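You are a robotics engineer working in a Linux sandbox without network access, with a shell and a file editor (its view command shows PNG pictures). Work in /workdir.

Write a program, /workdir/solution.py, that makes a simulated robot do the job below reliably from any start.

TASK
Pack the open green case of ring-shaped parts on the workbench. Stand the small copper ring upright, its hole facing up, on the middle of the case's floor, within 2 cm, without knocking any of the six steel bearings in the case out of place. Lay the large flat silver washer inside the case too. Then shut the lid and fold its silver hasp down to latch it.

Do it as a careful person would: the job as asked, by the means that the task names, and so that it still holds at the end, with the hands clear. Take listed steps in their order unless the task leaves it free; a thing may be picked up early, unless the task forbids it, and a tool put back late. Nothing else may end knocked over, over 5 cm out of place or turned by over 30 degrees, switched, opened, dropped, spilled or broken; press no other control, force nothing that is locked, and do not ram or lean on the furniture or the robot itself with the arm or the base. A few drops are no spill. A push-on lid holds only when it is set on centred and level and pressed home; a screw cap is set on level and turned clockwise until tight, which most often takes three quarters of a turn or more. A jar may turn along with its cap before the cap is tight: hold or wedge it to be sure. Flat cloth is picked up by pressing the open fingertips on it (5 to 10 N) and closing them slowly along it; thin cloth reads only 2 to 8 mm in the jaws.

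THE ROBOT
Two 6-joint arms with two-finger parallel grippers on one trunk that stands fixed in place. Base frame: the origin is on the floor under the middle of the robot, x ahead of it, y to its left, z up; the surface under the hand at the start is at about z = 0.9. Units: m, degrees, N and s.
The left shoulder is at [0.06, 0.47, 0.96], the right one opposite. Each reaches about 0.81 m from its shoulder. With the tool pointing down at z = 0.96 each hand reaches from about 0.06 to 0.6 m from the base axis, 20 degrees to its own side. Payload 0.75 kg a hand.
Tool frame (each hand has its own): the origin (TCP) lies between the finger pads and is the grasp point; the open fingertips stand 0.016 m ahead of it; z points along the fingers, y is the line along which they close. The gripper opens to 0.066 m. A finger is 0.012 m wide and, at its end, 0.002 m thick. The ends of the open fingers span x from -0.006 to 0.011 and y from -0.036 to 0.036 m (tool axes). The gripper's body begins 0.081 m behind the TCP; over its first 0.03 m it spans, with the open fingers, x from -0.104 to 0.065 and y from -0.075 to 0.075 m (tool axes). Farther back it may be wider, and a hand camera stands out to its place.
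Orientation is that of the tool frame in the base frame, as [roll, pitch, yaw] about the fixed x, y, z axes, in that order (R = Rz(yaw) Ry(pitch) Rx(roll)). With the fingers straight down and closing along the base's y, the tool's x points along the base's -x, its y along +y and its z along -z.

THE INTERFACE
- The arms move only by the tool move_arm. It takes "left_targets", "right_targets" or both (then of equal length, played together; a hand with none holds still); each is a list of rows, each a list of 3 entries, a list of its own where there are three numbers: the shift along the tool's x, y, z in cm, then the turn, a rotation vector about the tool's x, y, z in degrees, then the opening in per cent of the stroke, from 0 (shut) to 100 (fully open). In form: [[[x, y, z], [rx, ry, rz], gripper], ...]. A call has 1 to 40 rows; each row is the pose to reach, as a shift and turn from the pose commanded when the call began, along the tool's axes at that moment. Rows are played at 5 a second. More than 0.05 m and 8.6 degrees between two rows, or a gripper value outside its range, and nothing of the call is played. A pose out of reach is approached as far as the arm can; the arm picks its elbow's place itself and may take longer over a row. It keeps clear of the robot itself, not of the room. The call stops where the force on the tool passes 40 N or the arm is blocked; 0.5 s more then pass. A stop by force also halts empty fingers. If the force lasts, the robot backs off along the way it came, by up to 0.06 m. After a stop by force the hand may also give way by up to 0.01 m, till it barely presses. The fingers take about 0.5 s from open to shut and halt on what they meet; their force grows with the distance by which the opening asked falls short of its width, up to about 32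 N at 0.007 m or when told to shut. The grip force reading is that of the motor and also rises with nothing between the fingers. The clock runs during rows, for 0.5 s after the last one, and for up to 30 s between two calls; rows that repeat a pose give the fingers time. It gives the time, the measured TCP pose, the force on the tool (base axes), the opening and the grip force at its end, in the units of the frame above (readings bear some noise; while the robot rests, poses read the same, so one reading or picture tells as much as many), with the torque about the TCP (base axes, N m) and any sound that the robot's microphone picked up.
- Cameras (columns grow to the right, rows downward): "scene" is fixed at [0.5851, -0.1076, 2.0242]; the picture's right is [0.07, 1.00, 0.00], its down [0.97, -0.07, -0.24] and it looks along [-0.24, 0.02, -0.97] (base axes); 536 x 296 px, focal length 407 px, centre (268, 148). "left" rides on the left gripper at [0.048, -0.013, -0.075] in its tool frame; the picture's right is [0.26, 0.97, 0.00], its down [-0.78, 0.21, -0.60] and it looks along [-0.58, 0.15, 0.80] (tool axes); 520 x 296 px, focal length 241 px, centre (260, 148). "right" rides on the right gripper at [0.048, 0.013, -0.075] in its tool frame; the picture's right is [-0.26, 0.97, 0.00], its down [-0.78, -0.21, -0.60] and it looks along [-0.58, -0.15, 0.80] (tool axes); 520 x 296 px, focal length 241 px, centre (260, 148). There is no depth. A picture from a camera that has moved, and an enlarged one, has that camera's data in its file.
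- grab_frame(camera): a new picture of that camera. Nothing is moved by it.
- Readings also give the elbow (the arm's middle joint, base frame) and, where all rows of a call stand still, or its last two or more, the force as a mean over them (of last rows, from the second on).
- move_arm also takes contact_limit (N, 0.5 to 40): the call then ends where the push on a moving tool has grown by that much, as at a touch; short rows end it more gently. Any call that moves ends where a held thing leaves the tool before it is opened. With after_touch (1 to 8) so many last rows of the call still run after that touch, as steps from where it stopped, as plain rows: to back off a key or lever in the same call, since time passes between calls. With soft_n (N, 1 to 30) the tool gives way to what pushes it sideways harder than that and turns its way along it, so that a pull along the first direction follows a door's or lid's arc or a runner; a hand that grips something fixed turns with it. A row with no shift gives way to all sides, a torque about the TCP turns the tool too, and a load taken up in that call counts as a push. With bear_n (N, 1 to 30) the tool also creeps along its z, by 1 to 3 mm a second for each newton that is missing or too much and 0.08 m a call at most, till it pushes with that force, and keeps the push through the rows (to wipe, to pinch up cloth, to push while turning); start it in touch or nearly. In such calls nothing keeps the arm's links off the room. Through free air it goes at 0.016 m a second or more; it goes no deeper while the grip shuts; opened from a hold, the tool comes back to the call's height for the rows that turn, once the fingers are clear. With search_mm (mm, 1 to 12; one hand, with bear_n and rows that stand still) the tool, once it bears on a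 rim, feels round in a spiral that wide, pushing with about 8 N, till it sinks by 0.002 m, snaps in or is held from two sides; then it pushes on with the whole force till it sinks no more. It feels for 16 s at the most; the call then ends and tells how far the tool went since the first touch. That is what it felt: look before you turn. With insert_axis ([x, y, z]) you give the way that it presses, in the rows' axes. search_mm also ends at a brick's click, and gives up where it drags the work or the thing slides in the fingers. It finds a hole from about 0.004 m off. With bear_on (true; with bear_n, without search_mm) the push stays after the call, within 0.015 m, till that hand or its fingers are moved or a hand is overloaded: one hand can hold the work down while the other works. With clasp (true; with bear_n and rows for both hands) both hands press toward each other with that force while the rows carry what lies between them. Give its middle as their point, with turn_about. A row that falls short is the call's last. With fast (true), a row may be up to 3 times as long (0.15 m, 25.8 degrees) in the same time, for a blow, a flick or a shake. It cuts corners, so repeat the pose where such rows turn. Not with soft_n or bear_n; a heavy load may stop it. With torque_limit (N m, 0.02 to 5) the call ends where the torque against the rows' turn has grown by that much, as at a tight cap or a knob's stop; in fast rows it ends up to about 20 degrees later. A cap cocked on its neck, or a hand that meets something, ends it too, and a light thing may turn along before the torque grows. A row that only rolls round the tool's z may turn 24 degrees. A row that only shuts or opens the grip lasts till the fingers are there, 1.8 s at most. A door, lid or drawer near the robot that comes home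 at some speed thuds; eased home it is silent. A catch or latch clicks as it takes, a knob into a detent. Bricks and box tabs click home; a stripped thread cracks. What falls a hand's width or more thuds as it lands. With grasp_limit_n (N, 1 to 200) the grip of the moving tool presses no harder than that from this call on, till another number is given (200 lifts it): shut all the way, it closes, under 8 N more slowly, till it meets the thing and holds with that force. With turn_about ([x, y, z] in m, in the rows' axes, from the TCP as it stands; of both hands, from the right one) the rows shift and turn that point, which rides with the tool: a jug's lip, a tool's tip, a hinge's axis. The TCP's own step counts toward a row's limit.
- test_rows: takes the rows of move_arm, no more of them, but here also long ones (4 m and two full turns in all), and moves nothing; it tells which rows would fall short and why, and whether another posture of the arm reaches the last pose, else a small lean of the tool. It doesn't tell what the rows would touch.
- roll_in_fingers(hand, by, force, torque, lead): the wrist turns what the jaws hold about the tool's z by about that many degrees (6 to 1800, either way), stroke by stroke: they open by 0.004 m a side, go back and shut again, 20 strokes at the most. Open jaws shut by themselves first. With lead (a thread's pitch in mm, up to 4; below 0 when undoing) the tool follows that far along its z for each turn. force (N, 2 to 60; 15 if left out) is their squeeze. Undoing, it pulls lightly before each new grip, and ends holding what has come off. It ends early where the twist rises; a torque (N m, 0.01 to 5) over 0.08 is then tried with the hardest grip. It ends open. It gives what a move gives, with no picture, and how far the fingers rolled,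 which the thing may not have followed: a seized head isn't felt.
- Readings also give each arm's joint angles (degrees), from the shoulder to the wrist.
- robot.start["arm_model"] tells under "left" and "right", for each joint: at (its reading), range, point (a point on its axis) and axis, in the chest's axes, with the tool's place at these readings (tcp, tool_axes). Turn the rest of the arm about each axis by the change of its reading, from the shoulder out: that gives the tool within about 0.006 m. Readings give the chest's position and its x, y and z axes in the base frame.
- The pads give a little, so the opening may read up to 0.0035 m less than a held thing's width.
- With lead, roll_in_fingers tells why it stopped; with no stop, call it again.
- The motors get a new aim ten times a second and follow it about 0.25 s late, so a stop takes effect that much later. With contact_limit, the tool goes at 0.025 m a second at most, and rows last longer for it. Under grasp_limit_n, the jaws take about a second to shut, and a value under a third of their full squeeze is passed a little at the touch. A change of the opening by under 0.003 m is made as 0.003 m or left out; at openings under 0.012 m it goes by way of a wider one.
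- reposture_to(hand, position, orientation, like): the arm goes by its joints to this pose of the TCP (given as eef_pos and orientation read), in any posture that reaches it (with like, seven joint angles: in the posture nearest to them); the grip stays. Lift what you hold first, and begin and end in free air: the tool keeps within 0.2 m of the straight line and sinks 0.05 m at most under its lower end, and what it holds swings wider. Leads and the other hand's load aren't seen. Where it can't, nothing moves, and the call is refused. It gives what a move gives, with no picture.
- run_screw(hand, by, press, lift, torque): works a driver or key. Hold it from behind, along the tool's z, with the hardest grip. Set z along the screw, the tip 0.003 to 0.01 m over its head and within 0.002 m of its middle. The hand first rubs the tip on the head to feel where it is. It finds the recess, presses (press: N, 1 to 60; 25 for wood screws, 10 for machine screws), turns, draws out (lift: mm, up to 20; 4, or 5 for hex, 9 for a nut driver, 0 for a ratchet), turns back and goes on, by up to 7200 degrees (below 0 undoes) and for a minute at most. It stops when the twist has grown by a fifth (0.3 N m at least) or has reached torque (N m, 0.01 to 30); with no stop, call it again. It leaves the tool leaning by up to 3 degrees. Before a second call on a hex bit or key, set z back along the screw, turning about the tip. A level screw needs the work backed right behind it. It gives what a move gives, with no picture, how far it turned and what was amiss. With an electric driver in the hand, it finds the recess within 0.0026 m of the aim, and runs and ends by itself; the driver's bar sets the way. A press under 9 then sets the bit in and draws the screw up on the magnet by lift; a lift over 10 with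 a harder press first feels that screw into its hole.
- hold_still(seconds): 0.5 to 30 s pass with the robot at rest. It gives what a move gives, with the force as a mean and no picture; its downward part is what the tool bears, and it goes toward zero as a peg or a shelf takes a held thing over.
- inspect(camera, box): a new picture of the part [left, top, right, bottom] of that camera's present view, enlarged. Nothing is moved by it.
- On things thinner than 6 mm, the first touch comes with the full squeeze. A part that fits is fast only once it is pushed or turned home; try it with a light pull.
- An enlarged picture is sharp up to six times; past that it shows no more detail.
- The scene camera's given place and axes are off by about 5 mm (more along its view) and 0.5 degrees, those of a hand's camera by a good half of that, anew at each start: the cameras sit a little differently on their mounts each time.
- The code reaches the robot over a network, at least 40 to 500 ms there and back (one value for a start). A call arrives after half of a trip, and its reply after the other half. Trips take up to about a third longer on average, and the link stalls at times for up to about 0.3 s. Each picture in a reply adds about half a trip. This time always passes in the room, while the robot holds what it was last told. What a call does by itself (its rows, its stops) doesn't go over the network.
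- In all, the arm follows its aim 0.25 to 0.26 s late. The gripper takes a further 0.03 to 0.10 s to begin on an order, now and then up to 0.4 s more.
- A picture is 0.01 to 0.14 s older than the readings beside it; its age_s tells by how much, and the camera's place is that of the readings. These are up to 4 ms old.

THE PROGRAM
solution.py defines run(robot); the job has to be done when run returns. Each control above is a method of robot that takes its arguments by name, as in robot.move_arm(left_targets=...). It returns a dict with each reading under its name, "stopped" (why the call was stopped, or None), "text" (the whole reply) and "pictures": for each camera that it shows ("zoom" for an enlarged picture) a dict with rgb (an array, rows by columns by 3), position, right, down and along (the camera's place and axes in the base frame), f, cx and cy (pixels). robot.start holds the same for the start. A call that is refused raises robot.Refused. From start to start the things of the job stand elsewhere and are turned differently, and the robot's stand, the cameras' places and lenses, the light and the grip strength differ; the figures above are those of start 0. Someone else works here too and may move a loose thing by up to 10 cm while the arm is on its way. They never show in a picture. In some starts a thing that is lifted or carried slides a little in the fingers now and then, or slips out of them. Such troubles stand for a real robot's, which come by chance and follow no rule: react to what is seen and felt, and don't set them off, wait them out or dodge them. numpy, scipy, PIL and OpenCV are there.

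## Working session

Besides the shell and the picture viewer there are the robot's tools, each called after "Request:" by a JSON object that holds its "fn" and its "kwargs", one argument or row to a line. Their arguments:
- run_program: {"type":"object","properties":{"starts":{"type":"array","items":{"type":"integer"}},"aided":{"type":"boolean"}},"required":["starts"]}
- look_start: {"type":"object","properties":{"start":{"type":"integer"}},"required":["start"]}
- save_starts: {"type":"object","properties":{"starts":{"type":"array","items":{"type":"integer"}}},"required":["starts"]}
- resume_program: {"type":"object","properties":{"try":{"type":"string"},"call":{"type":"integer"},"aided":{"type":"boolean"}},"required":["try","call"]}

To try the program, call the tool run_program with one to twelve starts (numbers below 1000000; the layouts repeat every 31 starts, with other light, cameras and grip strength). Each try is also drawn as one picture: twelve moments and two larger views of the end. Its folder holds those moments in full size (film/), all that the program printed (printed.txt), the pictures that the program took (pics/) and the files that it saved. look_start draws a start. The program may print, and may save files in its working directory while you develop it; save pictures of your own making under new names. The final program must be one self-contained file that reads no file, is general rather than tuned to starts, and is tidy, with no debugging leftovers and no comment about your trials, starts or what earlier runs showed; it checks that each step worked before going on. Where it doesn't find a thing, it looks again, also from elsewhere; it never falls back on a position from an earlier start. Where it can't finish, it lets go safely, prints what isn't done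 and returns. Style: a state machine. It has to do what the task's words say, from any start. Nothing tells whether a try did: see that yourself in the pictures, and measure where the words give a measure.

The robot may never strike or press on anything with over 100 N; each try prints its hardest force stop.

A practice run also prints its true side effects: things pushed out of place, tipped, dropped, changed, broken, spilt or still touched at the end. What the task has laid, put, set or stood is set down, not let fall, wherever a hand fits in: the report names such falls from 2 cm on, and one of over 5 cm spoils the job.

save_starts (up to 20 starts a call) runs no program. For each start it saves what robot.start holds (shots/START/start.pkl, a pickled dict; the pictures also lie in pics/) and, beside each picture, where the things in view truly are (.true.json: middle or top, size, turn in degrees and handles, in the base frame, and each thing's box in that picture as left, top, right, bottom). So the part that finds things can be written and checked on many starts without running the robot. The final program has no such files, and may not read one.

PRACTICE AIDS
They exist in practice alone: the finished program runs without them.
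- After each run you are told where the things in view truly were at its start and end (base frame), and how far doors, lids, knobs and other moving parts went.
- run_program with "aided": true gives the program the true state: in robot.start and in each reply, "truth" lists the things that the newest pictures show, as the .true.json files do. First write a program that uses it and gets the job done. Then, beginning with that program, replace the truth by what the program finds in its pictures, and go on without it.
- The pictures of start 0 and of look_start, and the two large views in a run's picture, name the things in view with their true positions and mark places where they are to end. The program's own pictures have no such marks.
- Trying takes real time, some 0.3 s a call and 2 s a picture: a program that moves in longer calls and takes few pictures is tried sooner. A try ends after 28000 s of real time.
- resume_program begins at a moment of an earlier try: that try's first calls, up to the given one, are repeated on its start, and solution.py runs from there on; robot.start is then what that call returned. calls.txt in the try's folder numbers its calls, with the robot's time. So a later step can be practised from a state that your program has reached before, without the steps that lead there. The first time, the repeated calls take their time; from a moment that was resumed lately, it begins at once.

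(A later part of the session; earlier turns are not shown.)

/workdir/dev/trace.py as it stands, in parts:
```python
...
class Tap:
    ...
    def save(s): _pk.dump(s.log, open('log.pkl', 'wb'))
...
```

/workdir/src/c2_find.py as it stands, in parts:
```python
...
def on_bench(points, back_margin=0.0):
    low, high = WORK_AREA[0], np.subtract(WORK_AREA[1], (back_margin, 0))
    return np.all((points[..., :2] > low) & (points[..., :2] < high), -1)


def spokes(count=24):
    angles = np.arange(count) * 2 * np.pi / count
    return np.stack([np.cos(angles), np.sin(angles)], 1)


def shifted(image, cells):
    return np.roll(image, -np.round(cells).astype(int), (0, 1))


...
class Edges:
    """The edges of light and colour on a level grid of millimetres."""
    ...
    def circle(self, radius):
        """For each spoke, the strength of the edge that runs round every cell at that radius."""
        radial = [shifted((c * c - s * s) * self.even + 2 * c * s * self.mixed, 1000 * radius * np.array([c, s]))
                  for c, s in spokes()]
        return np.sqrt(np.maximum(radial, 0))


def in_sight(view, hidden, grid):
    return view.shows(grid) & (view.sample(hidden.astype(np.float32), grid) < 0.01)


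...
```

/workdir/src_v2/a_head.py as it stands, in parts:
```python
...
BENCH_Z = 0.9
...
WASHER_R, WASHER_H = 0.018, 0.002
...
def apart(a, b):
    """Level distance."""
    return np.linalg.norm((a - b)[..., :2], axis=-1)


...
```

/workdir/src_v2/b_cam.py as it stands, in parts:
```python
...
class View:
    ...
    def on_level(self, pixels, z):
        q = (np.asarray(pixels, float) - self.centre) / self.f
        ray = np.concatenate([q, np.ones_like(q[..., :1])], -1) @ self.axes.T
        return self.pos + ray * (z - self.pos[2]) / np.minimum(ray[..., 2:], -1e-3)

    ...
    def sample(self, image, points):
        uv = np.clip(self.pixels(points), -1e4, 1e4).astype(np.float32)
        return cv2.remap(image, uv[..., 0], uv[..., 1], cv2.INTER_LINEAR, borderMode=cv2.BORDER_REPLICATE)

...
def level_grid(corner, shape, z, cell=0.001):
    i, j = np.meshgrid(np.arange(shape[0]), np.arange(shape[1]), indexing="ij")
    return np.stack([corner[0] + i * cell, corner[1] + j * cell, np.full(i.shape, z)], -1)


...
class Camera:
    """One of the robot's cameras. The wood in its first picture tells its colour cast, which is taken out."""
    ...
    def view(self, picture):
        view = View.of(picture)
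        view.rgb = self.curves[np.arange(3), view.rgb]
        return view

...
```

```bash
cd /workdir && sed -n 270,510p src/e2_job.py; cat dev/trace.py; cat mk.sh final.sh
```

```text
                and self.bearings_in_place() <= self.bearings_in_view / 2)

    # ------------------------------------------------------------ moving about

    def travel(self, arm, pose):
        """Rise, and go to the pose by the lane in front of the open lid. A stop is tried again once."""
        lane = np.inf if self.case is None else self.case.middle[0] - 0.05
        for _ in range(2):
            gripping = arm.is_gripping
            high = overhead(arm.pose)
            way = [(np.r_[lane, p[1:]], R) for p, R in (high, pose) if p[0] > lane] + [pose]
            if high[0][2] - arm.pose[0][2] < 0.01 or arm.move(high, step=0.015):
                arm.anchor()
                if arm.move(*way, step=0.03):
                    return True
            if gripping and not arm.is_gripping:
                break
        return False

    def park(self, arm):
        if np.linalg.norm(arm.pose[0] - arm.rest[0]) > 0.05:
            self.travel(arm, arm.rest)

    def let_go(self):
        """Put whatever is held back where it was taken, and take both hands out of the way."""
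        for arm in self.arms:
            try:
                if arm.is_gripping:
                    self.travel(arm, overhead(arm.taken_at))
                    arm.move(raised(arm.taken_at, -PRESS), step=0.008)
                    arm.set_grip(arm.opening + 0.01)
                self.park(arm)
            except self.robot.Refused:
                print(f"The {arm.side} arm could not be taken back.")

    def align(self, arm):
        """Look at the bench beside the case till the hand knows its true pose."""
        for aside in (0.22, 0.12, 0.32, 0.0):
            p = np.array([0.3, self.case.middle[1] + np.sign(arm.shoulder[1]) * aside, BENCH_Z + 0.11])
            if self.travel(arm, (p, tool_axes(arm.bearing_of(p) / 2, 5))):
                arm.look()
            if arm.placed_at is not None:
                break
        self.park(arm)

    # ------------------------------------------------------------ the ring and the washer

    def bits(self, kind):
        """The small things that the hand must not touch while it moves a part of that kind."""
        bits = [(self.case.world(bearing), BEARING_R, FLOOR_Z + BEARING_H) for bearing in self.bearings]
        return bits + [(part.foot, other.radius, part.foot[2] + other.height)
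                       for other, part in self.parts.items() if other is not kind]

    def washer_spot(self):
        """The roomiest place on the case's long middle line, on the left arm's side if that is as good."""
        spots = self.case.world(level_grid((-0.004, -0.08), (5, 81), FLOOR_Z, 0.002).reshape(-1, 3))
        room = np.min([apart(spots, middle) - radius for middle, radius, _ in self.bits(WASHER)], 0)
        return spots[np.argmax(room - 0.05 * apart(spots, self.left.shoulder))]

    def transfer(self, kind, goal):
        """Move the part to the goal, or as far toward it as one arm can."""
        part = self.parts[kind]
        plan = Planner(self.arms, self.case, self.back, self.clutter, self.bits(kind), kind, part,
                       self.misses_at(part)).plan(goal)
        if plan is None:
            raise GiveUp(f"no hand gets at the {kind.name}")
        if not self.take(kind, part, plan):
            self.misses.append((part.foot, plan.take[0]))
        elif self.carry(kind, plan) and self.set_down(kind, part, plan):
            self.slipped.discard(kind)
            self.note(kind, Part(plan.goal))
        elif not kind.is_held(plan.arm):
            self.slipped.add(kind)
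            print(f"The {kind.name} slipped out of the fingers.")
        self.let_go()

    def take(self, kind, part, plan):
        """Come down on the part, looking on the way whether it is still there. True if the jaws hold it.

        In the case no grain shows, so there the goal moves with the place at which the hand sees the part.
        """
        arm, pose = plan.arm, kind.grasp(part.foot, *plan.take)
        arm.grip = opening = kind.opening(self.case.holds(part.foot))
        missed_before = bool(self.misses_at(part))
        if not self.travel(arm, overhead(pose)):
            return False
        arm.look()
        for height in kind.hovers:
            if not arm.move(raised(pose, height), step=0.015):
                return False
            seen = self.sightings(kind, *self.hand_look(arm), near=part)
            if seen and (missed_before or apart(seen[0].foot, part.foot) < 0.008):
                pose = kind.grasp(seen[0].foot, *plan.take)
            elif not missed_before and (seen or height == kind.hovers[0]):
                return False
        if self.case.holds(part.foot):
            plan.goal = plan.gate = plan.goal + pose[0] - kind.grasp(part.foot, *plan.take)[0]
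        if not (arm.settle(*raised(pose, kind.hovers[-1]))
                and arm.move(raised(pose, 0 if kind.gap else -PRESS), step=0.004)):
            return False
        arm.set_grip(0.0)
        arm.taken_at, held = arm.pose, kind.is_held(arm)
        if not held:
            arm.set_grip(opening)
        return held

    def carry(self, kind, plan):
        """Bring the part low over its goal; a goal in the case follows the case. True if the part is still held."""
        arm, inside = plan.arm, self.case.holds(plan.goal)
        local = self.case.local([plan.gate, plan.goal])
        for _ in range(3):
            if not self.travel(arm, overhead(kind.grasp(plan.gate, *plan.leave))):
                return False
            if not (inside and self.case_has_moved()):
                arm.look()
                way = np.linspace(plan.goal, plan.gate, len(plan.lifts)) + np.outer(plan.lifts, UP)
                poses = [kind.grasp(foot, *plan.leave) for foot in way[::-1]]
                return arm.move(*poses, step=0.015) and kind.is_held(arm)
            self.park(arm)
            self.refit_case()
            plan.gate, plan.goal = self.case.world(local)
        return False

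    def set_down(self, kind, part, plan):
        """Lower the part till it bears on the ground, and let go. True if it was held till then."""
        arm = plan.arm
        grip_height = arm.taken_at[0][2] - kind.grasp(part.foot, *plan.take)[0][2]
        pose = raised(kind.grasp(plan.goal, *plan.leave), grip_height)
        if not (arm.move(raised(pose, 0.014), step=0.012) and arm.settle(*raised(pose, 0.014), 0.003, 2)):
            return False
        arm.move(raised(pose, -PRESS), step=0.004)
        if arm.pose[0][2] > pose[0][2] + 0.012:
            return False
        held = kind.is_held(arm)
        arm.set_grip(kind.opening(True))
        return held

    # ------------------------------------------------------------ the lid and the hasp

    def astride(self, angle, slant, depth=0.028):
        """Pose with the lid's right edge between the jaws; they tip from slant to a wedge as the lid comes down."""
        hinge, axes = self.case.lid_frame(angle)
        outward, across, top = axes.T
        tip, sway = (np.radians(np.interp(angle, (15, 70, 110), ends)) for ends in ((28, 0, -slant), (20, 5, 0)))
        R = pointing(np.cos(tip) * across - np.sin(tip) * top - np.tan(sway) * outward, -outward)
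        return hinge + axes @ [0.135, -CASE_Y, LID_T / 2] - R @ (TIP - [0, 0, depth]), R

    def reach_lid(self, arm):
        """Bring the open jaws beside the lid's edge. Gives the slant that the reach calls for, or None."""
        slant = next((s for s in range(12, 40, 2) if arm.stretch(*self.astride(110, s)) < WRIST_REACH), 40)
        arm.grip = STROKE
        p, R = self.astride(self.case.lid, slant, -0.04)
        there = (arm.move((p + self.case.axes @ [-0.06, -0.03, 0.02], R), step=0.03) and arm.move((p, R))
                 and not self.case_has_moved() and arm.settle(p, R, 0.003, 2))
        return slant if there else None

    def lower_lid(self, arm, slant):
        """Guide the lid down between loose jaws, and draw the lower finger out over the rim.

        The arm's sag is read short of the end and made up for, as a finger on the rim would drag the case along.
        """
        loose, sag = 0.042, 0.0
        end = next(a for a in range(10, 45) if self.astride(a, slant)[0][2]
                   - tips_below(self.astride(a, slant)[1], loose) > BENCH_Z + CASE_H + 0.010)
        way = [self.astride(a, slant) for a in np.linspace(self.case.lid, end, 25)]
        if arm.move(way[0], step=0.015):
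            arm.grip = loose
            if arm.move(*way[1:-2], step=0.015):
                sag = way[-3][0][2] - arm.pose[0][2]
                arm.move(*[raised(pose, sag) for pose in way[-2:]], step=0.015)
        p, R = raised(arm.pose, sag)
        arm.move((p + self.case.axes @ [0, -0.05, 0.004], R), step=0.005)
        arm.move((p + self.case.axes @ [0, -0.08, 0.06], R))

    def hold_lid(self, arm):
        """Press the lid home with shut fingers and keep the case from sliding. True if the lid is down."""
        spot = self.case.world([0, -0.06, BENCH_Z + CASE_H + LID_T])
        heading = turn("z", arm.bearing_of(spot) + 10)[:, 0]
        for lean in np.radians(range(25, 56, 3)):
            R = pointing(np.sin(lean) * heading - np.cos(lean) * UP, self.case.axes[:, 0])
            pose = (np.r_[(spot - R @ TIP)[:2], spot[2] + tips_below(R, 0)], R)
            if arm.stretch(*raised(pose, 0.03)) < WRIST_REACH - 0.015:
                break
        arm.grip = 0.0
        if not arm.move(raised(pose, 0.06), step=0.03) or self.case_has_moved():
            return False
        arm.move(raised(pose, -0.004), step=0.008)
        arm.bear_down(21)
        return abs(arm.pose[0][2] - pose[0][2]) < 0.008

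    def at_hasp(self, angle, off):
        """Pose with the shut fingertips that far off the hasp's plate, when that stands at the angle."""
        ahead, left = self.case.axes.T[:2]
        R = pointing(0.4 * ahead - 0.2 * left - 0.9 * UP, ahead)
        edge = TIP + [np.interp(angle, (0, HASP_OPEN), (-0.004, 0.002)), 0, TIP_SKIN]
        return self.case.world(HASP_PIVOT + turn("y", angle) @ [-off, 0, -0.0205]) - R @ edge, R

    def hasp_angle(self, arm):
        """Look along the case's wall, where the hasp's slant shows. It counts as open unless it is seen down."""
        arm.grip = STROKE
        viewpoint = self.case.world(HASP_PIVOT + [-0.052, 0.08, 0.032])
        arm.move((viewpoint, turn("z", -48) @ self.at_hasp(0, 0)[1]), step=0.03)
        angle = find_hasp(*self.hand_look(arm), self.case)
        return HASP_OPEN if angle is None else angle

    def stroke_hasp(self, arm, overshoot):
        """Fold the hasp along its arc with shut fingertips, which aim that far beyond it. True if they got there."""
        arm.grip = 0.0
        if not arm.move(raised(self.at_hasp(0, 0.07), 0.055), step=0.03):
            return False
        arm.look()
        above = self.at_hasp(HASP_OPEN, 0.015)
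        if not (arm.move(raised(above, 0.02), above) and arm.settle(*self.at_hasp(HASP_OPEN, 0.012), 0.002, 2)):
            return False
        home, R = self.at_hasp(0, 0)
        ahead, swing = self.case.axes[:, 0], np.cross(UP, home - arm.shoulder)
        pressed = home + overshoot * swing / (swing @ ahead)
        arm.move(*[self.at_hasp(a, 0.002) for a in range(HASP_OPEN, -1, -16)], (pressed, R), step=0.003)
        self.case.middle += ahead * max(0, (arm.pose[0] - home) @ ahead)
        arm.move(self.at_hasp(0, 0.008), self.at_hasp(0, 0.04), step=0.008)
        return True

    def press_hasp_home(self, arm, holder):
        """Stroke ever harder, and once more after the hasp is seen flush, unless the case gives way first."""
        stood, angle, overshoot = self.case.middle.copy(), HASP_OPEN, 0.007
        while overshoot < 0.032:
            before, angle = angle, self.hasp_angle(arm) if self.stroke_hasp(arm, overshoot) else HASP_OPEN
            if apart(self.case.middle, stood) > 0.006:
                return min(before, angle) < 2 * HASP_FLUSH
            if max(before, angle) < HASP_FLUSH or not holder.is_bearing():
                break
            overshoot += 0.003 if angle < HASP_FLUSH else 0.0055
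        return angle < HASP_FLUSH


def run(robot):
    Job(robot).run()


# ---- development only
import pickle as _pk, traceback as _tb
np.set_printoptions(precision=1, suppress=True, linewidth=170)
_T = []
def tr(*a): _T.append(' '.join(str(x) for x in a))
class Tap:
    def __init__(s, robot):
        s._r = robot; s.start = robot.start; s.Refused = robot.Refused; s.log = [('start', {}, robot.start)]; s.last = robot.start; s.seen = {}
    def __getattr__(s, name):
        def f(**k):
            try: r = getattr(s._r, name)(**k)
            except s.Refused as e: tr('   ! REFUSED', name, e); s.log.append((name, k, {'refused': str(e)})); raise
            s.log.append((name, k, r))
            if 't' in r: s.last = r
            for t in r.get('truth', []):
                key = t['name'] + (str(np.round(np.array(t['centre'][:2]) / 0.012).astype(int)) if 'ball' in t['name'] else '')
                if any(w in t['name'] for w in ('ferrule', 'fender', 'case')) and 'centre' in t:
                    v = (np.round(np.array(t['centre']) * 1000).astype(int).tolist(), t.get('now', ''), t.get('tilt', ''))
                    if 'hasp' in key or 'lid' in key: v = round(t.get('now', 0))
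                    if s.seen.get(key) != v: s.seen[key] = v; tr('   = truth', len(s.log) - 1, key, v)
            odd = [l for l in r['text'].split('\n') if not l.startswith(('left_', 'right_', 'chest', 't:', 'taken', 'left joints', 'right joints')) and 'times; it has' not in l]
            if odd: tr('   !', len(s.log) - 1, odd)
            return r
        return f
    def save(s): _pk.dump(s.log, open('log.pkl', 'wb'))
def _f(x):
    if isinstance(x, Part): return 'Part(%s %s %.2f)' % (x.foot * 1000, x.lying if x.lying is None else round(x.lying), x.clarity)
    if isinstance(x, Plan): return 'Plan(%.1f %s %s %s %s)' % (x.cost, x.arm.side, np.round(x.take), np.round(x.leave), str(np.r_[x.gate[:2], x.goal] * 1000) + ' lifts ' + str(np.round(np.array(x.lifts) * 1000).astype(int)))
    if isinstance(x, Case): return 'Case(%s %.1f %.1f)' % (x.middle[:2] * 1000, x.yaw, x.lid)
    if isinstance(x, Kind): return x.name
    if isinstance(x, list): return '[' + ', '.join(map(_f, x)) + ']'
    if isinstance(x, np.ndarray): return str(x * 1000)
    return str(x)
_tap = [None]
def _wrap(owner, name, extra=None):
    f = owner[name] if isinstance(owner, dict) else getattr(owner, name)
    def g(*a, **k):
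        r = f(*a, **k); tr(len(_tap[0].log) - 1, 't%.0f' % _tap[0].last['t'], name, extra(a, r) if extra else _f(r)); return r
    if isinstance(owner, dict): owner[name] = g
    else: setattr(owner, name, g)
for _n in ('survey', 'place_ring', 'place_washer', 'shut_lid', 'latch', 'take', 'carry', 'set_down', 'bearings_in_place', 'parts_in_place', 'lid_is_shut', 'case_has_moved', 'hold_lid'): _wrap(Job, _n)
_wrap(Job, 'stroke_hasp', lambda a, r: 'fold_hasp %s %.1f %s' % (r, a[2] * 1000, _f(a[0].case)))
_wrap(Job, 'sightings', lambda a, r: a[1].name + ' ' + _f(r)); _wrap(Planner, 'plan')
for _n in ('find_case', 'find_hasp'): _wrap(globals(), _n)
_wrap(globals(), 'find_bearings', lambda a, r: [np.round(b[:2] * 1000).astype(int).tolist() for b in r])
_wrap(Arm, 'look', lambda a, r: '%s %s %s %s mount %s' % (a[0].side, a[0].placed_at is not None and a[0].placed_at[0] is a[0].read[0], a[0].shift * 1000, np.degrees(rotvec(a[0].twist)), a[0].mount_known))
_wrap(Arm, 'move', lambda a, r: '%s %s to %s err %s %.1f F %s open %.1f' % (a[0].side[0], r, a[-1][0] * 1000, (a[0].pose[0] - a[-1][0]) * 1000, np.degrees(np.linalg.norm(rotvec(a[0].pose[1] @ a[-1][1].T))), np.array(_tap[0].last[a[0].side + '_contact_force']), a[0].opening * 1000))
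_wrap(Arm, 'set_grip', lambda a, r: 'open %.1f' % (a[0].opening * 1000)); _wrap(Arm, 'bear_down', lambda a, r: '%s %s' % (a[0].pose[0] * 1000, _tap[0].last[a[0].side + '_contact_force']))
_run = run
def run(robot):
    _tap[0] = t = Tap(robot)
    try: _run(t)
    except Exception: tr(_tb.format_exc()); raise
    finally: t.save(); open('trace.txt', 'w').write('\n'.join(_T) + '\n')
#!/bin/bash
cd /workdir; cat src/[a-e]*.py dev/trace.py "$@" > solution.py
#!/bin/bash
cd /workdir; python - <<'P'
import glob
open('solution.py','w').write('\n\n\n'.join(open(f).read().strip('\n') for f in sorted(glob.glob('src/[a-e]*.py')))+'\n')
P
```

```bash
cd /workdir && cat t_rep.py t_rep2.py t_find.py t_shots.py ld.py; ls shots | tr '\n' ' '; ls runs | grep 905569; cat sm.py; cat verify.py
```

```text
exec(open('/workdir/ld.py').read())
run='runs/048_start905569'
def load(p):
    d=json.load(open(p[:-4]+'.json')); d['rgb']=np.array(Image.open(p).convert('RGB')); return d
class R: pass
r=R(); r.start={'pictures':{c:load(f'{run}/pics/000_{c}.png') for c in('scene','left')}}
cam=Camera(r,'scene'); hand=Camera(r,'left'); f0=cam.first.f; case=None
print(cam.first.pos)
for p in sorted(glob.glob(run+'/pics/*_zoom.png')):
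    n=int(p.split('/')[-1][:3])
    if not 86<n<236: continue
    v=cam.view(load(p)); hid=np.zeros(v.rgb.shape[:2],bool); m=v.f/f0
    if m<1.9:
        c=find_case(v,hid); case=c or case; print(n,'case',case.middle[:2]*1000,round(case.yaw,1),round(case.lid)); continue
    mid=v.on_level(np.array(v.rgb.shape[1::-1])/2,BENCH_Z)
    w=find_washers(v,hid,case,case.middle+BENCH_Z*UP,BENCH_Z,0.7) if m<5 else find_washers(v,hid,case,mid,BENCH_Z,0.03)
    if w or m>5: print('  ',n,'x%.0f'%m,mid[:2]*1000 if m>5 else '',[((q.foot*1000).round().astype(int).tolist(),round(float(q.clarity),1)) for q in w])
for n in (166,170,172,187,189):
    d=load(f'{run}/pics/{n}_left.png'); print(n,np.array(d['position'])*1000,np.array(d['along'])*100)
exec(open('/workdir/t_rep.py').read().split("for p in sorted")[0].replace("print(cam.first.pos)",""))
case=Case(0.4513,0.0598,1.3,109)
ims=[]
def probe(v,around,tag):
    half=50; grid=level_grid(around-half/1000,(2*half+1,)*2,BENCH_Z+WASHER_H); valid=v.shows(grid)
    e=Edges(v,grid,valid); rim=np.sort(e.circle(0.98*WASHER_R),0)[4:12].mean(0)
    face=np.sqrt(np.median([shifted(e.total,600*WASHER_R*u) for u in spokes(12)],0)); sc=rim/(face+0.006)*valid
    i,j=np.unravel_index(np.argmax(sc),sc.shape); d=apart(grid,grid[i,j])
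    print(tag,grid[i,j,:2]*1000,'score %.1f rim %.3f face %.3f hole %.3f red %.2f'%(sc[i,j],rim[i,j],face[i,j],np.sqrt(e.total[d<0.005].mean()),np.median(e.red[valid&(d<WASHER_R-0.003)])))
    ims.append(cv2.resize(v.sample(v.rgb,grid),None,fx=2.4,fy=2.4,interpolation=cv2.INTER_CUBIC))
for n,a in((154,(.44,.21)),(161,(.446,.21)),(163,(.446,.21)),(184,(.6,.111))): probe(cam.view(load(f'{run}/pics/{n}_zoom.png')),np.r_[a,0.9],n)
for n in (170,172): probe(hand.view(load(f'{run}/pics/{n}_left.png')),np.r_[.446,.2,0.9],n)
Image.fromarray(np.hstack(ims)).save('my/a.png')
exec(open('ld.py').read())
# run both finders on every logged picture; hand pictures are placed by registration
class R0:
    def __init__(s,start): s.start=start
    def grab_frame(s,camera): return s.reply
for run in sys.argv[1:]:
    log=pickle.load(open(f'runs/{run}/log.pkl','rb')); st=log[0][2]; rb=R0(st); b=BenchMap()
    for n,k,r in log[1:11]:
        if n=='inspect' and 170<k['box'][2]-k['box'][0]<190: b.add(View.of(r['pictures']['zoom']))
    b.finish(); arms={s:Arm(rb,s,b) for s in('left','right')}; v=View.of(st['pictures']['scene']); c=find_case(v,np.zeros(v.rgb.shape[:2],bool))
    for i,(n,k,r) in enumerate(log[:24]):
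        if 't' in r:
            for a in arms.values(): a.take_in(r)
        if not r.get('pictures') or i==0: continue
        cam=list(r['pictures'])[0]
        if cam in arms: rb.reply=r; v,ok=arms[cam].look(); hid=~arms[cam].unhidden(v)
        else: v=View.of(r['pictures'][cam]); hid=v.cover(arms['left'].solids()+arms['right'].solids())
        t=time.time(); rs=find_rings(v,hid,c); t1=time.time(); ws=find_washers(v,hid,BENCH_Z,np.array([0.45,0.03,0.9]),0.6)
        if rs or ws: print(run,i,cam,'R',[(x.foot*1000,x.lying) for x in rs],'W',[(x.foot[:2]*1000,np.round(x.info,3).tolist()) for x in ws],'%.1f %.1f'%(t1-t,time.time()-t1))
exec(open('ld.py').read())
np.set_printoptions(precision=2)
ims=[]
for s in range(31,91):
    st=pickle.load(open(f'shots/{s}/start.pkl','rb')); v=View.of(st['pictures']['scene'])
    s0=View.of(pickle.load(open(f'shots/{s%31}/start.pkl','rb'))['pictures']['scene'])
    ims.append(cv2.putText(cv2.resize(v.rgb,None,fx=0.48,fy=0.48,interpolation=cv2.INTER_AREA),str(s),(3,14),0,0.5,(255,255,0),1))
    if s<45: print(s,v.pos,s0.pos,v.f,s0.f)
Image.fromarray(np.vstack([np.hstack(ims[i:i+6]) for i in range(0,60,6)])).save('my/a.png')
import pickle,glob,json,time,sys
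from PIL import Image
for f in sorted(glob.glob('/workdir/src/[a-e]*.py')): exec(compile(open(f).read(),f,'exec'))
np.set_printoptions(precision=1,suppress=True,linewidth=170)
0 1 10 100003 1002 11 12 123456 13 14 14142 15 1517 16 161803 17 17320 18 19 199999 2 20 201 21 22 22360 23 2345 234567 24 243 25 26 27 27182 271828 28 287 29 3 30 31 31415 314159 32 33 333 34 345678 35 36 37 3777 379 38 39 4 40 400009 41 411 42 43 44 44721 45 456789 46 468 47 48 49 5 50 500029 502 51 5120 52 53 54 55 555 56 567890 57 57721 58 59 6 60 602214 603 61 62 63 64 649 65 6543 654321 66 66260 67 68 688 69 7 70 700001 71 72 73 731 73205 74 75 76 765432 77 777 78 79 8 80 800011 81 812 8191 82 83 84 85 859 86 86602 87 876543 88 89 9 90 900007 903 91093 941 972 987654 999 9999 99991 048_start905569
import sys,glob,pickle,re,numpy as np
np.set_printoptions(precision=0,suppress=True,linewidth=200)
nom=np.array([(x,y) for x in(-40,35) for y in(-80,0,80)])
for run in sorted(sum([glob.glob('runs/%s*'%a) for a in sys.argv[1:]],[])):
    try: log=pickle.load(open(run+'/log.pkl','rb')); T=open(run+'/trace.txt').read()
    except Exception as e: print(run,e); continue
    last={}; worst=0; cases=[]; hasp=None
    for n,k,r in log:
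        tr=r.get('truth',[])
        c=[t for t in tr if t['name']=='bearing case']
        for t in tr:
            if t['name']=='bearing case hasp': hasp=t['now']
        if not c: continue
        C=np.array((c[0].get('centre') or c[0]['top'])[:2]); yaw=np.radians(c[0]['yaw']+90); cases.append(np.r_[C*1000,np.degrees(yaw)])
        M=np.array([[np.cos(yaw),np.sin(yaw)],[-np.sin(yaw),np.cos(yaw)]])
        for t in tr:
            if t['name'] in('copper ferrule','fender washer'): last[t['name'][:6]]='%d,%d z%d t%d'%(*(M@(np.array(t['centre'][:2])-C)*1000),round(t['centre'][2]*1000),t['tilt'])
            if t['name']=='ball bearing': worst=max(worst,np.linalg.norm(M@(np.array(t['centre'][:2])-C)*1000-nom,axis=1).min())
    s='R %s W %s bear %.0f case %s hasp %.1f'%(last.get('copper'),last.get('fender'),worst,cases[-1]-cases[0],hasp) if len(cases)>3 else ''
    t=max(r.get('t',0) for n,k,r in log)
    print(run[5:],'t%.0f'%t,'plans',len(re.findall(' plan ',T)),'slip',T.count('left the tool'),'miss',T.count('take False'),'stops',len(re.findall('stopped|out of reach|REFUSED',T))-T.count('left the tool'),'nolook',len(re.findall(r'look \w+ False',T)),'moved',T.count('moved True'),'lid',T.count('shut_lid shut_lid'),'strokes',len(re.findall(r'fold_hasp',T)),s,'|',open(run+'/printed.txt').read().strip().replace('Done: the ring and the washer are in the case, the lid is shut and the hasp is latched.','ok')[-200:])
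exec(open('/workdir/ld.py').read())
# ring, washer and bearings in the last wide zoom before the lid is lowered, in the frame of the bearings' known pattern
nom=np.array([(x,y) for x in(-40,35) for y in(-80,0,80)],float)
def load(p):
    d=json.load(open(p[:-4]+'.json')); d['rgb']=np.array(Image.open(p).convert('RGB')); return d
class R: pass
tiles=[]
for run in sorted(glob.glob('runs/%s*'%sys.argv[1])):
    r=R(); r.start={'pictures':{'scene':load(sorted(glob.glob(run+'/pics/*_scene.png')+glob.glob(run+'/film/none'))[0])}}
    cam=Camera(r,'scene'); f0=cam.first.f
    zs=[(p,json.load(open(p[:-4]+'.json'))['f']/f0) for p in sorted(glob.glob(run+'/pics/*_zoom.png'))]
    case=None; chosen=None; first=None; lastring=None
    for p,m in zs:
        v=cam.view(load(p)); hid=np.zeros(v.rgb.shape[:2],bool)
        if case is None and 1.7<m<1.9: case=find_case(v,hid)
        if case is not None and 2.9<m<3.1:
            if first is None: first=find_bearings(v,hid,case)
            wide=(p,v)
        if case is not None and m>5.5:
            rings=[q for q in find_rings(v,hid,case) if case.holds(q.foot)]
            if rings: lastring=(p,rings[0]); chosen=wide
    p,v=chosen; ring=lastring[1]
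    w=[q for q in find_washers(v,hid,case,case.middle+BENCH_Z*UP,FLOOR_Z,0.15) if case.holds(q.foot)][0]
    mask=v.cover([tube(q.foot+UP*k.height/2,np.eye(3),k.radius+0.003,k.height+0.004) for q,k in((ring,RING),(w,WASHER))])
    b=np.array(find_bearings(v,mask,case))[:6,:2]*1000; b0=np.array(first)[:6,:2]*1000
    near=nom[np.argmin(np.linalg.norm(b[:,None]-nom,axis=2),1)]; off=np.median(b-near,0)
    rr=case.local(ring.foot)[:2]*1000-off
    print(run[14:],p[-12:-9],lastring[0][-12:-9],'ring',rr,'%.0f mm'%np.linalg.norm(rr),'upright' if ring.lying is None else 'LYING','washer',case.local(w.foot)[:2]*1000-off,'bearings',len(b),'off pattern %.1f'%np.linalg.norm(b-near-off,axis=1).max(),'moved %.1f'%np.linalg.norm(b[:,None]-b0,axis=2).min(1).max())
    g=case.world(level_grid((-0.09,-0.135),(270,405),FLOOR_Z+0.005,0.001/1.5))
    t=np.ascontiguousarray(v.sample(v.rgb,g)); cv2.putText(t,run[14:],(5,18),0,0.6,(255,255,0),2); tiles.append(t)
while len(tiles)%4: tiles.append(tiles[0]*0)
Image.fromarray(np.vstack([np.hstack(tiles[i:i+4]) for i in range(0,len(tiles),4)])).save('my/verify_%s.png'%sys.argv[1])
```

```bash
cd /workdir && ls runs | wc -l && ls runs | tail -75 | tr '\n' ' '; nproc; ls runs/048_start905569; ls runs/048_start905569/pics | wc -l
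cat > t_wc.py <<'E'
exec(open('/workdir/ld.py').read())
from multiprocessing import Pool
def load(p):
    d=json.load(open(p[:-4]+'.json')); d['rgb']=np.array(Image.open(p).convert('RGB')); return d
class R: pass
def cands(view, hidden, case, around, level, radius):
    half = int(1000 * radius) + 20
    grid = level_grid(around - half / 1000, (2 * half + 1,) * 2, level + WASHER_H)
    valid = in_sight(view, hidden, grid) & on_bench(grid)
    if valid.sum() < 1000: return []
    (i0, j0), (i1, j1) = np.argwhere(valid).min(0), np.argwhere(valid).max(0) + 1
    grid, valid = grid[i0:i1, j0:j1], valid[i0:i1, j0:j1]
    edges = Edges(view, grid, valid)
    rim = np.sort(edges.circle(0.98 * WASHER_R), 0)[4:12].mean(0)
    face = np.sqrt(np.median([shifted(edges.total, 600 * WASHER_R * u) for u in spokes(12)], 0))
    score = rim / (face + 0.006) * valid
    out=[]
    for _ in range(4):
        i, j = np.unravel_index(np.argmax(score), score.shape)
        if score[i, j] < 1.2: break
        distance = apart(grid, grid[i, j])
        hole=np.sqrt(edges.total[distance < 0.005].mean())/(face[i, j] + 0.006)
        red=edges.red[valid & (distance < WASHER_R - 0.003)]
        ii=np.clip(np.arange(i-30,i+31),0,grid.shape[0]-1); jj=np.clip(np.arange(j-30,j+31),0,grid.shape[1]-1)
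        out.append(dict(xy=grid[i,j,:2],score=float(score[i,j]),hole=float(hole),red=np.percentile(red,[10,50,90]),img=view.sample(view.rgb,grid[ii][:,jj])))
        score[distance < 2 * WASHER_R] = 0
    return out
def one(run):
    cv2.setNumThreads(1)
    try:
        r=R(); r.start={'pictures':{'scene':load(sorted(glob.glob(run+'/pics/*_scene.png'))[0])}}
    except Exception as e: return []
    cam=Camera(r,'scene'); f0=cam.first.f; res=[]
    for p in sorted(glob.glob(run+'/pics/*_zoom.png')):
        d=load(p); m=d['f']/f0
        if m<2.5: continue
        v=cam.view(d); hid=np.zeros(v.rgb.shape[:2],bool)
        mid=v.on_level(np.array(v.rgb.shape[1::-1])/2,BENCH_Z)
        for c in cands(v,hid,None,mid,BENCH_Z,0.7 if m<5 else 0.08):
            c.update(p=p,m=m); res.append(c)
    return res
if __name__=='__main__':
    runs=sorted(sum([glob.glob('runs/%s*'%a) for a in sys.argv[1:]],[]))
    with Pool() as P: out=sum(P.map(one,runs,1),[])
    pickle.dump(out,open('my/wc.pkl','wb')); print(len(runs),len(out))
E
time python t_wc.py 04
```

```text
211
040_start79 040_start80 041_start100003 041_start123456 041_start1517 041_start161803 041_start345678 041_start3777 041_start90 041_start91093 042_start123456 042_start161803 042_start310000 042_start310001 042_start310002 042_start310003 042_start310005 042_start310006 042_start310011 042_start310012 042_start310016 042_start345678 043_start123456 043_start161803 043_start271828 043_start310005 043_start310012 043_start45 043_start73205 043_start76 044_start412001 044_start423117 044_start434229 044_start445338 044_start456447 044_start467551 044_start478663 044_start489774 044_start501885 044_start512996 044_start524107 044_start535218 045_start156 045_start159 045_start161803 045_start163 045_start512996 045_start546321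 046_start161803 046_start3777 046_start546321 047_start611001 047_start623457 047_start637829 047_start648213 047_start659947 047_start671393 047_start684521 047_start697733 047_start709151 047_start722879 047_start735607 047_start748999 048_start803311 048_start815527 048_start829643 048_start836759 048_start841877 048_start858991 048_start864103 048_start877219 048_start883337 048_start896453 048_start905569 048_start918687 2
calls.txt
film
film.png
pics
printed.txt
solution.py
274
81 1416
real	4m27.724s
user	7m24.780s
sys	0m53.729s
```

```bash
cd /workdir && cat > t_wc2.py <<'E'
import pickle,numpy as np,cv2
from PIL import Image
np.set_printoptions(precision=2,suppress=True)
o=pickle.load(open('my/wc.pkl','rb'))
h=[c for c in o if c['hole']>1.8]
print(len(o),len(h))
def sheet(cs,name,n=16):
    ims=[]
    for c in cs:
        t=cv2.resize(c['img'],(92,92),interpolation=cv2.INTER_CUBIC)
        cv2.putText(t,'%.1f x%.0f'%(c['score'],c['m']),(1,11),0,0.38,(255,255,0),1); cv2.putText(t,'%.2f h%.1f'%(c['red'][1],c['hole']),(1,88),0,0.38,(255,255,0),1); ims.append(t)
    while len(ims)%n: ims.append(ims[0]*0)
    Image.fromarray(np.vstack([np.hstack(ims[i:i+n]) for i in range(0,len(ims),n)])).save(name)
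rej=[c for c in h if abs(c['red'][1])>=0.22]; acc=sorted([c for c in h if abs(c['red'][1])<0.22],key=lambda c:c['score'])
print(len(rej),len(acc),np.percentile([c['score'] for c in acc],[1,5,10,20,30,50,90]))
sheet(sorted(rej,key=lambda c:c['red'][1])[:128],'my/a.png'); sheet(acc[:128],'my/b.png')
E
python t_wc2.py
```

```text
1416 1322
73 1249 [ 1.26  1.57  2.13  3.3   7.53 13.05 23.43]
```

View /workdir/my/a.png

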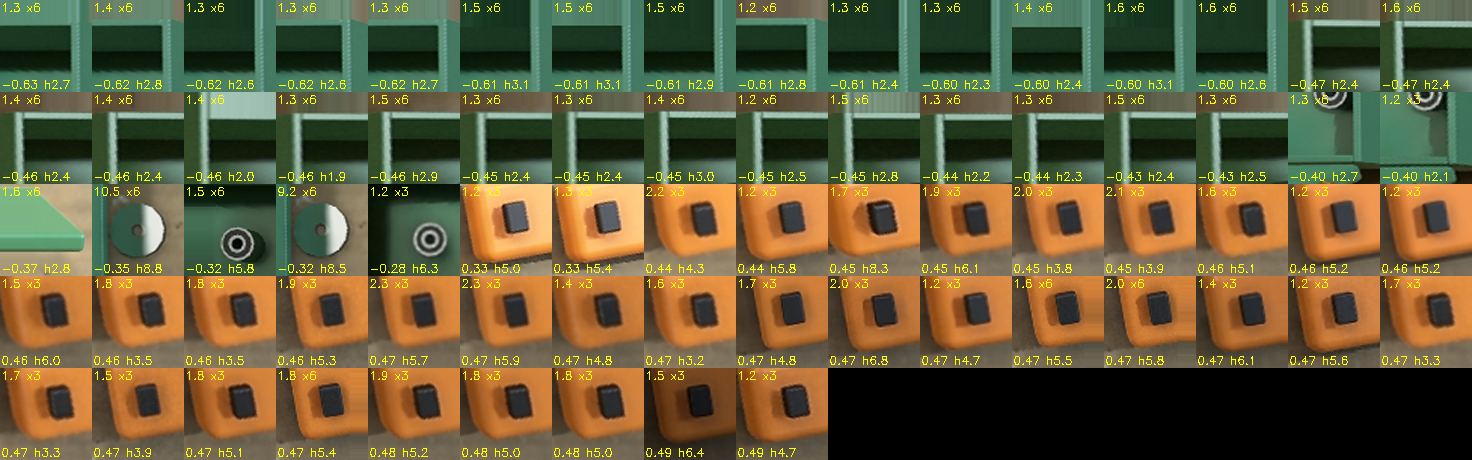

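View /workdir/my/b.png

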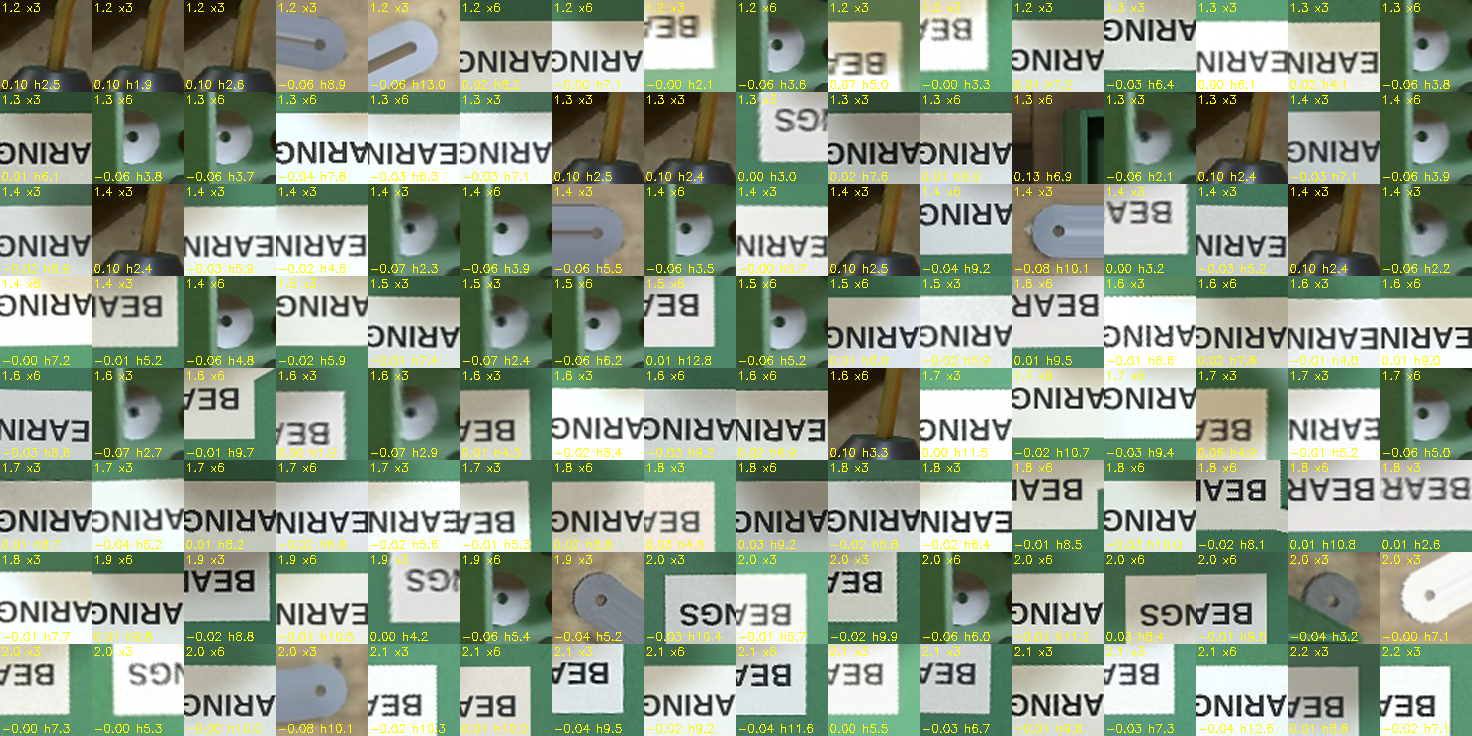

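```bash
cd /workdir && cat >> t_wc2.py <<'E'
sheet(acc[128:256],'my/a.png'); sheet(acc[256:384],'my/b.png')
E
python t_wc2.py
```

```text
1416 1322
73 1249 [ 1.26  1.57  2.13  3.3   7.53 13.05 23.43]
```

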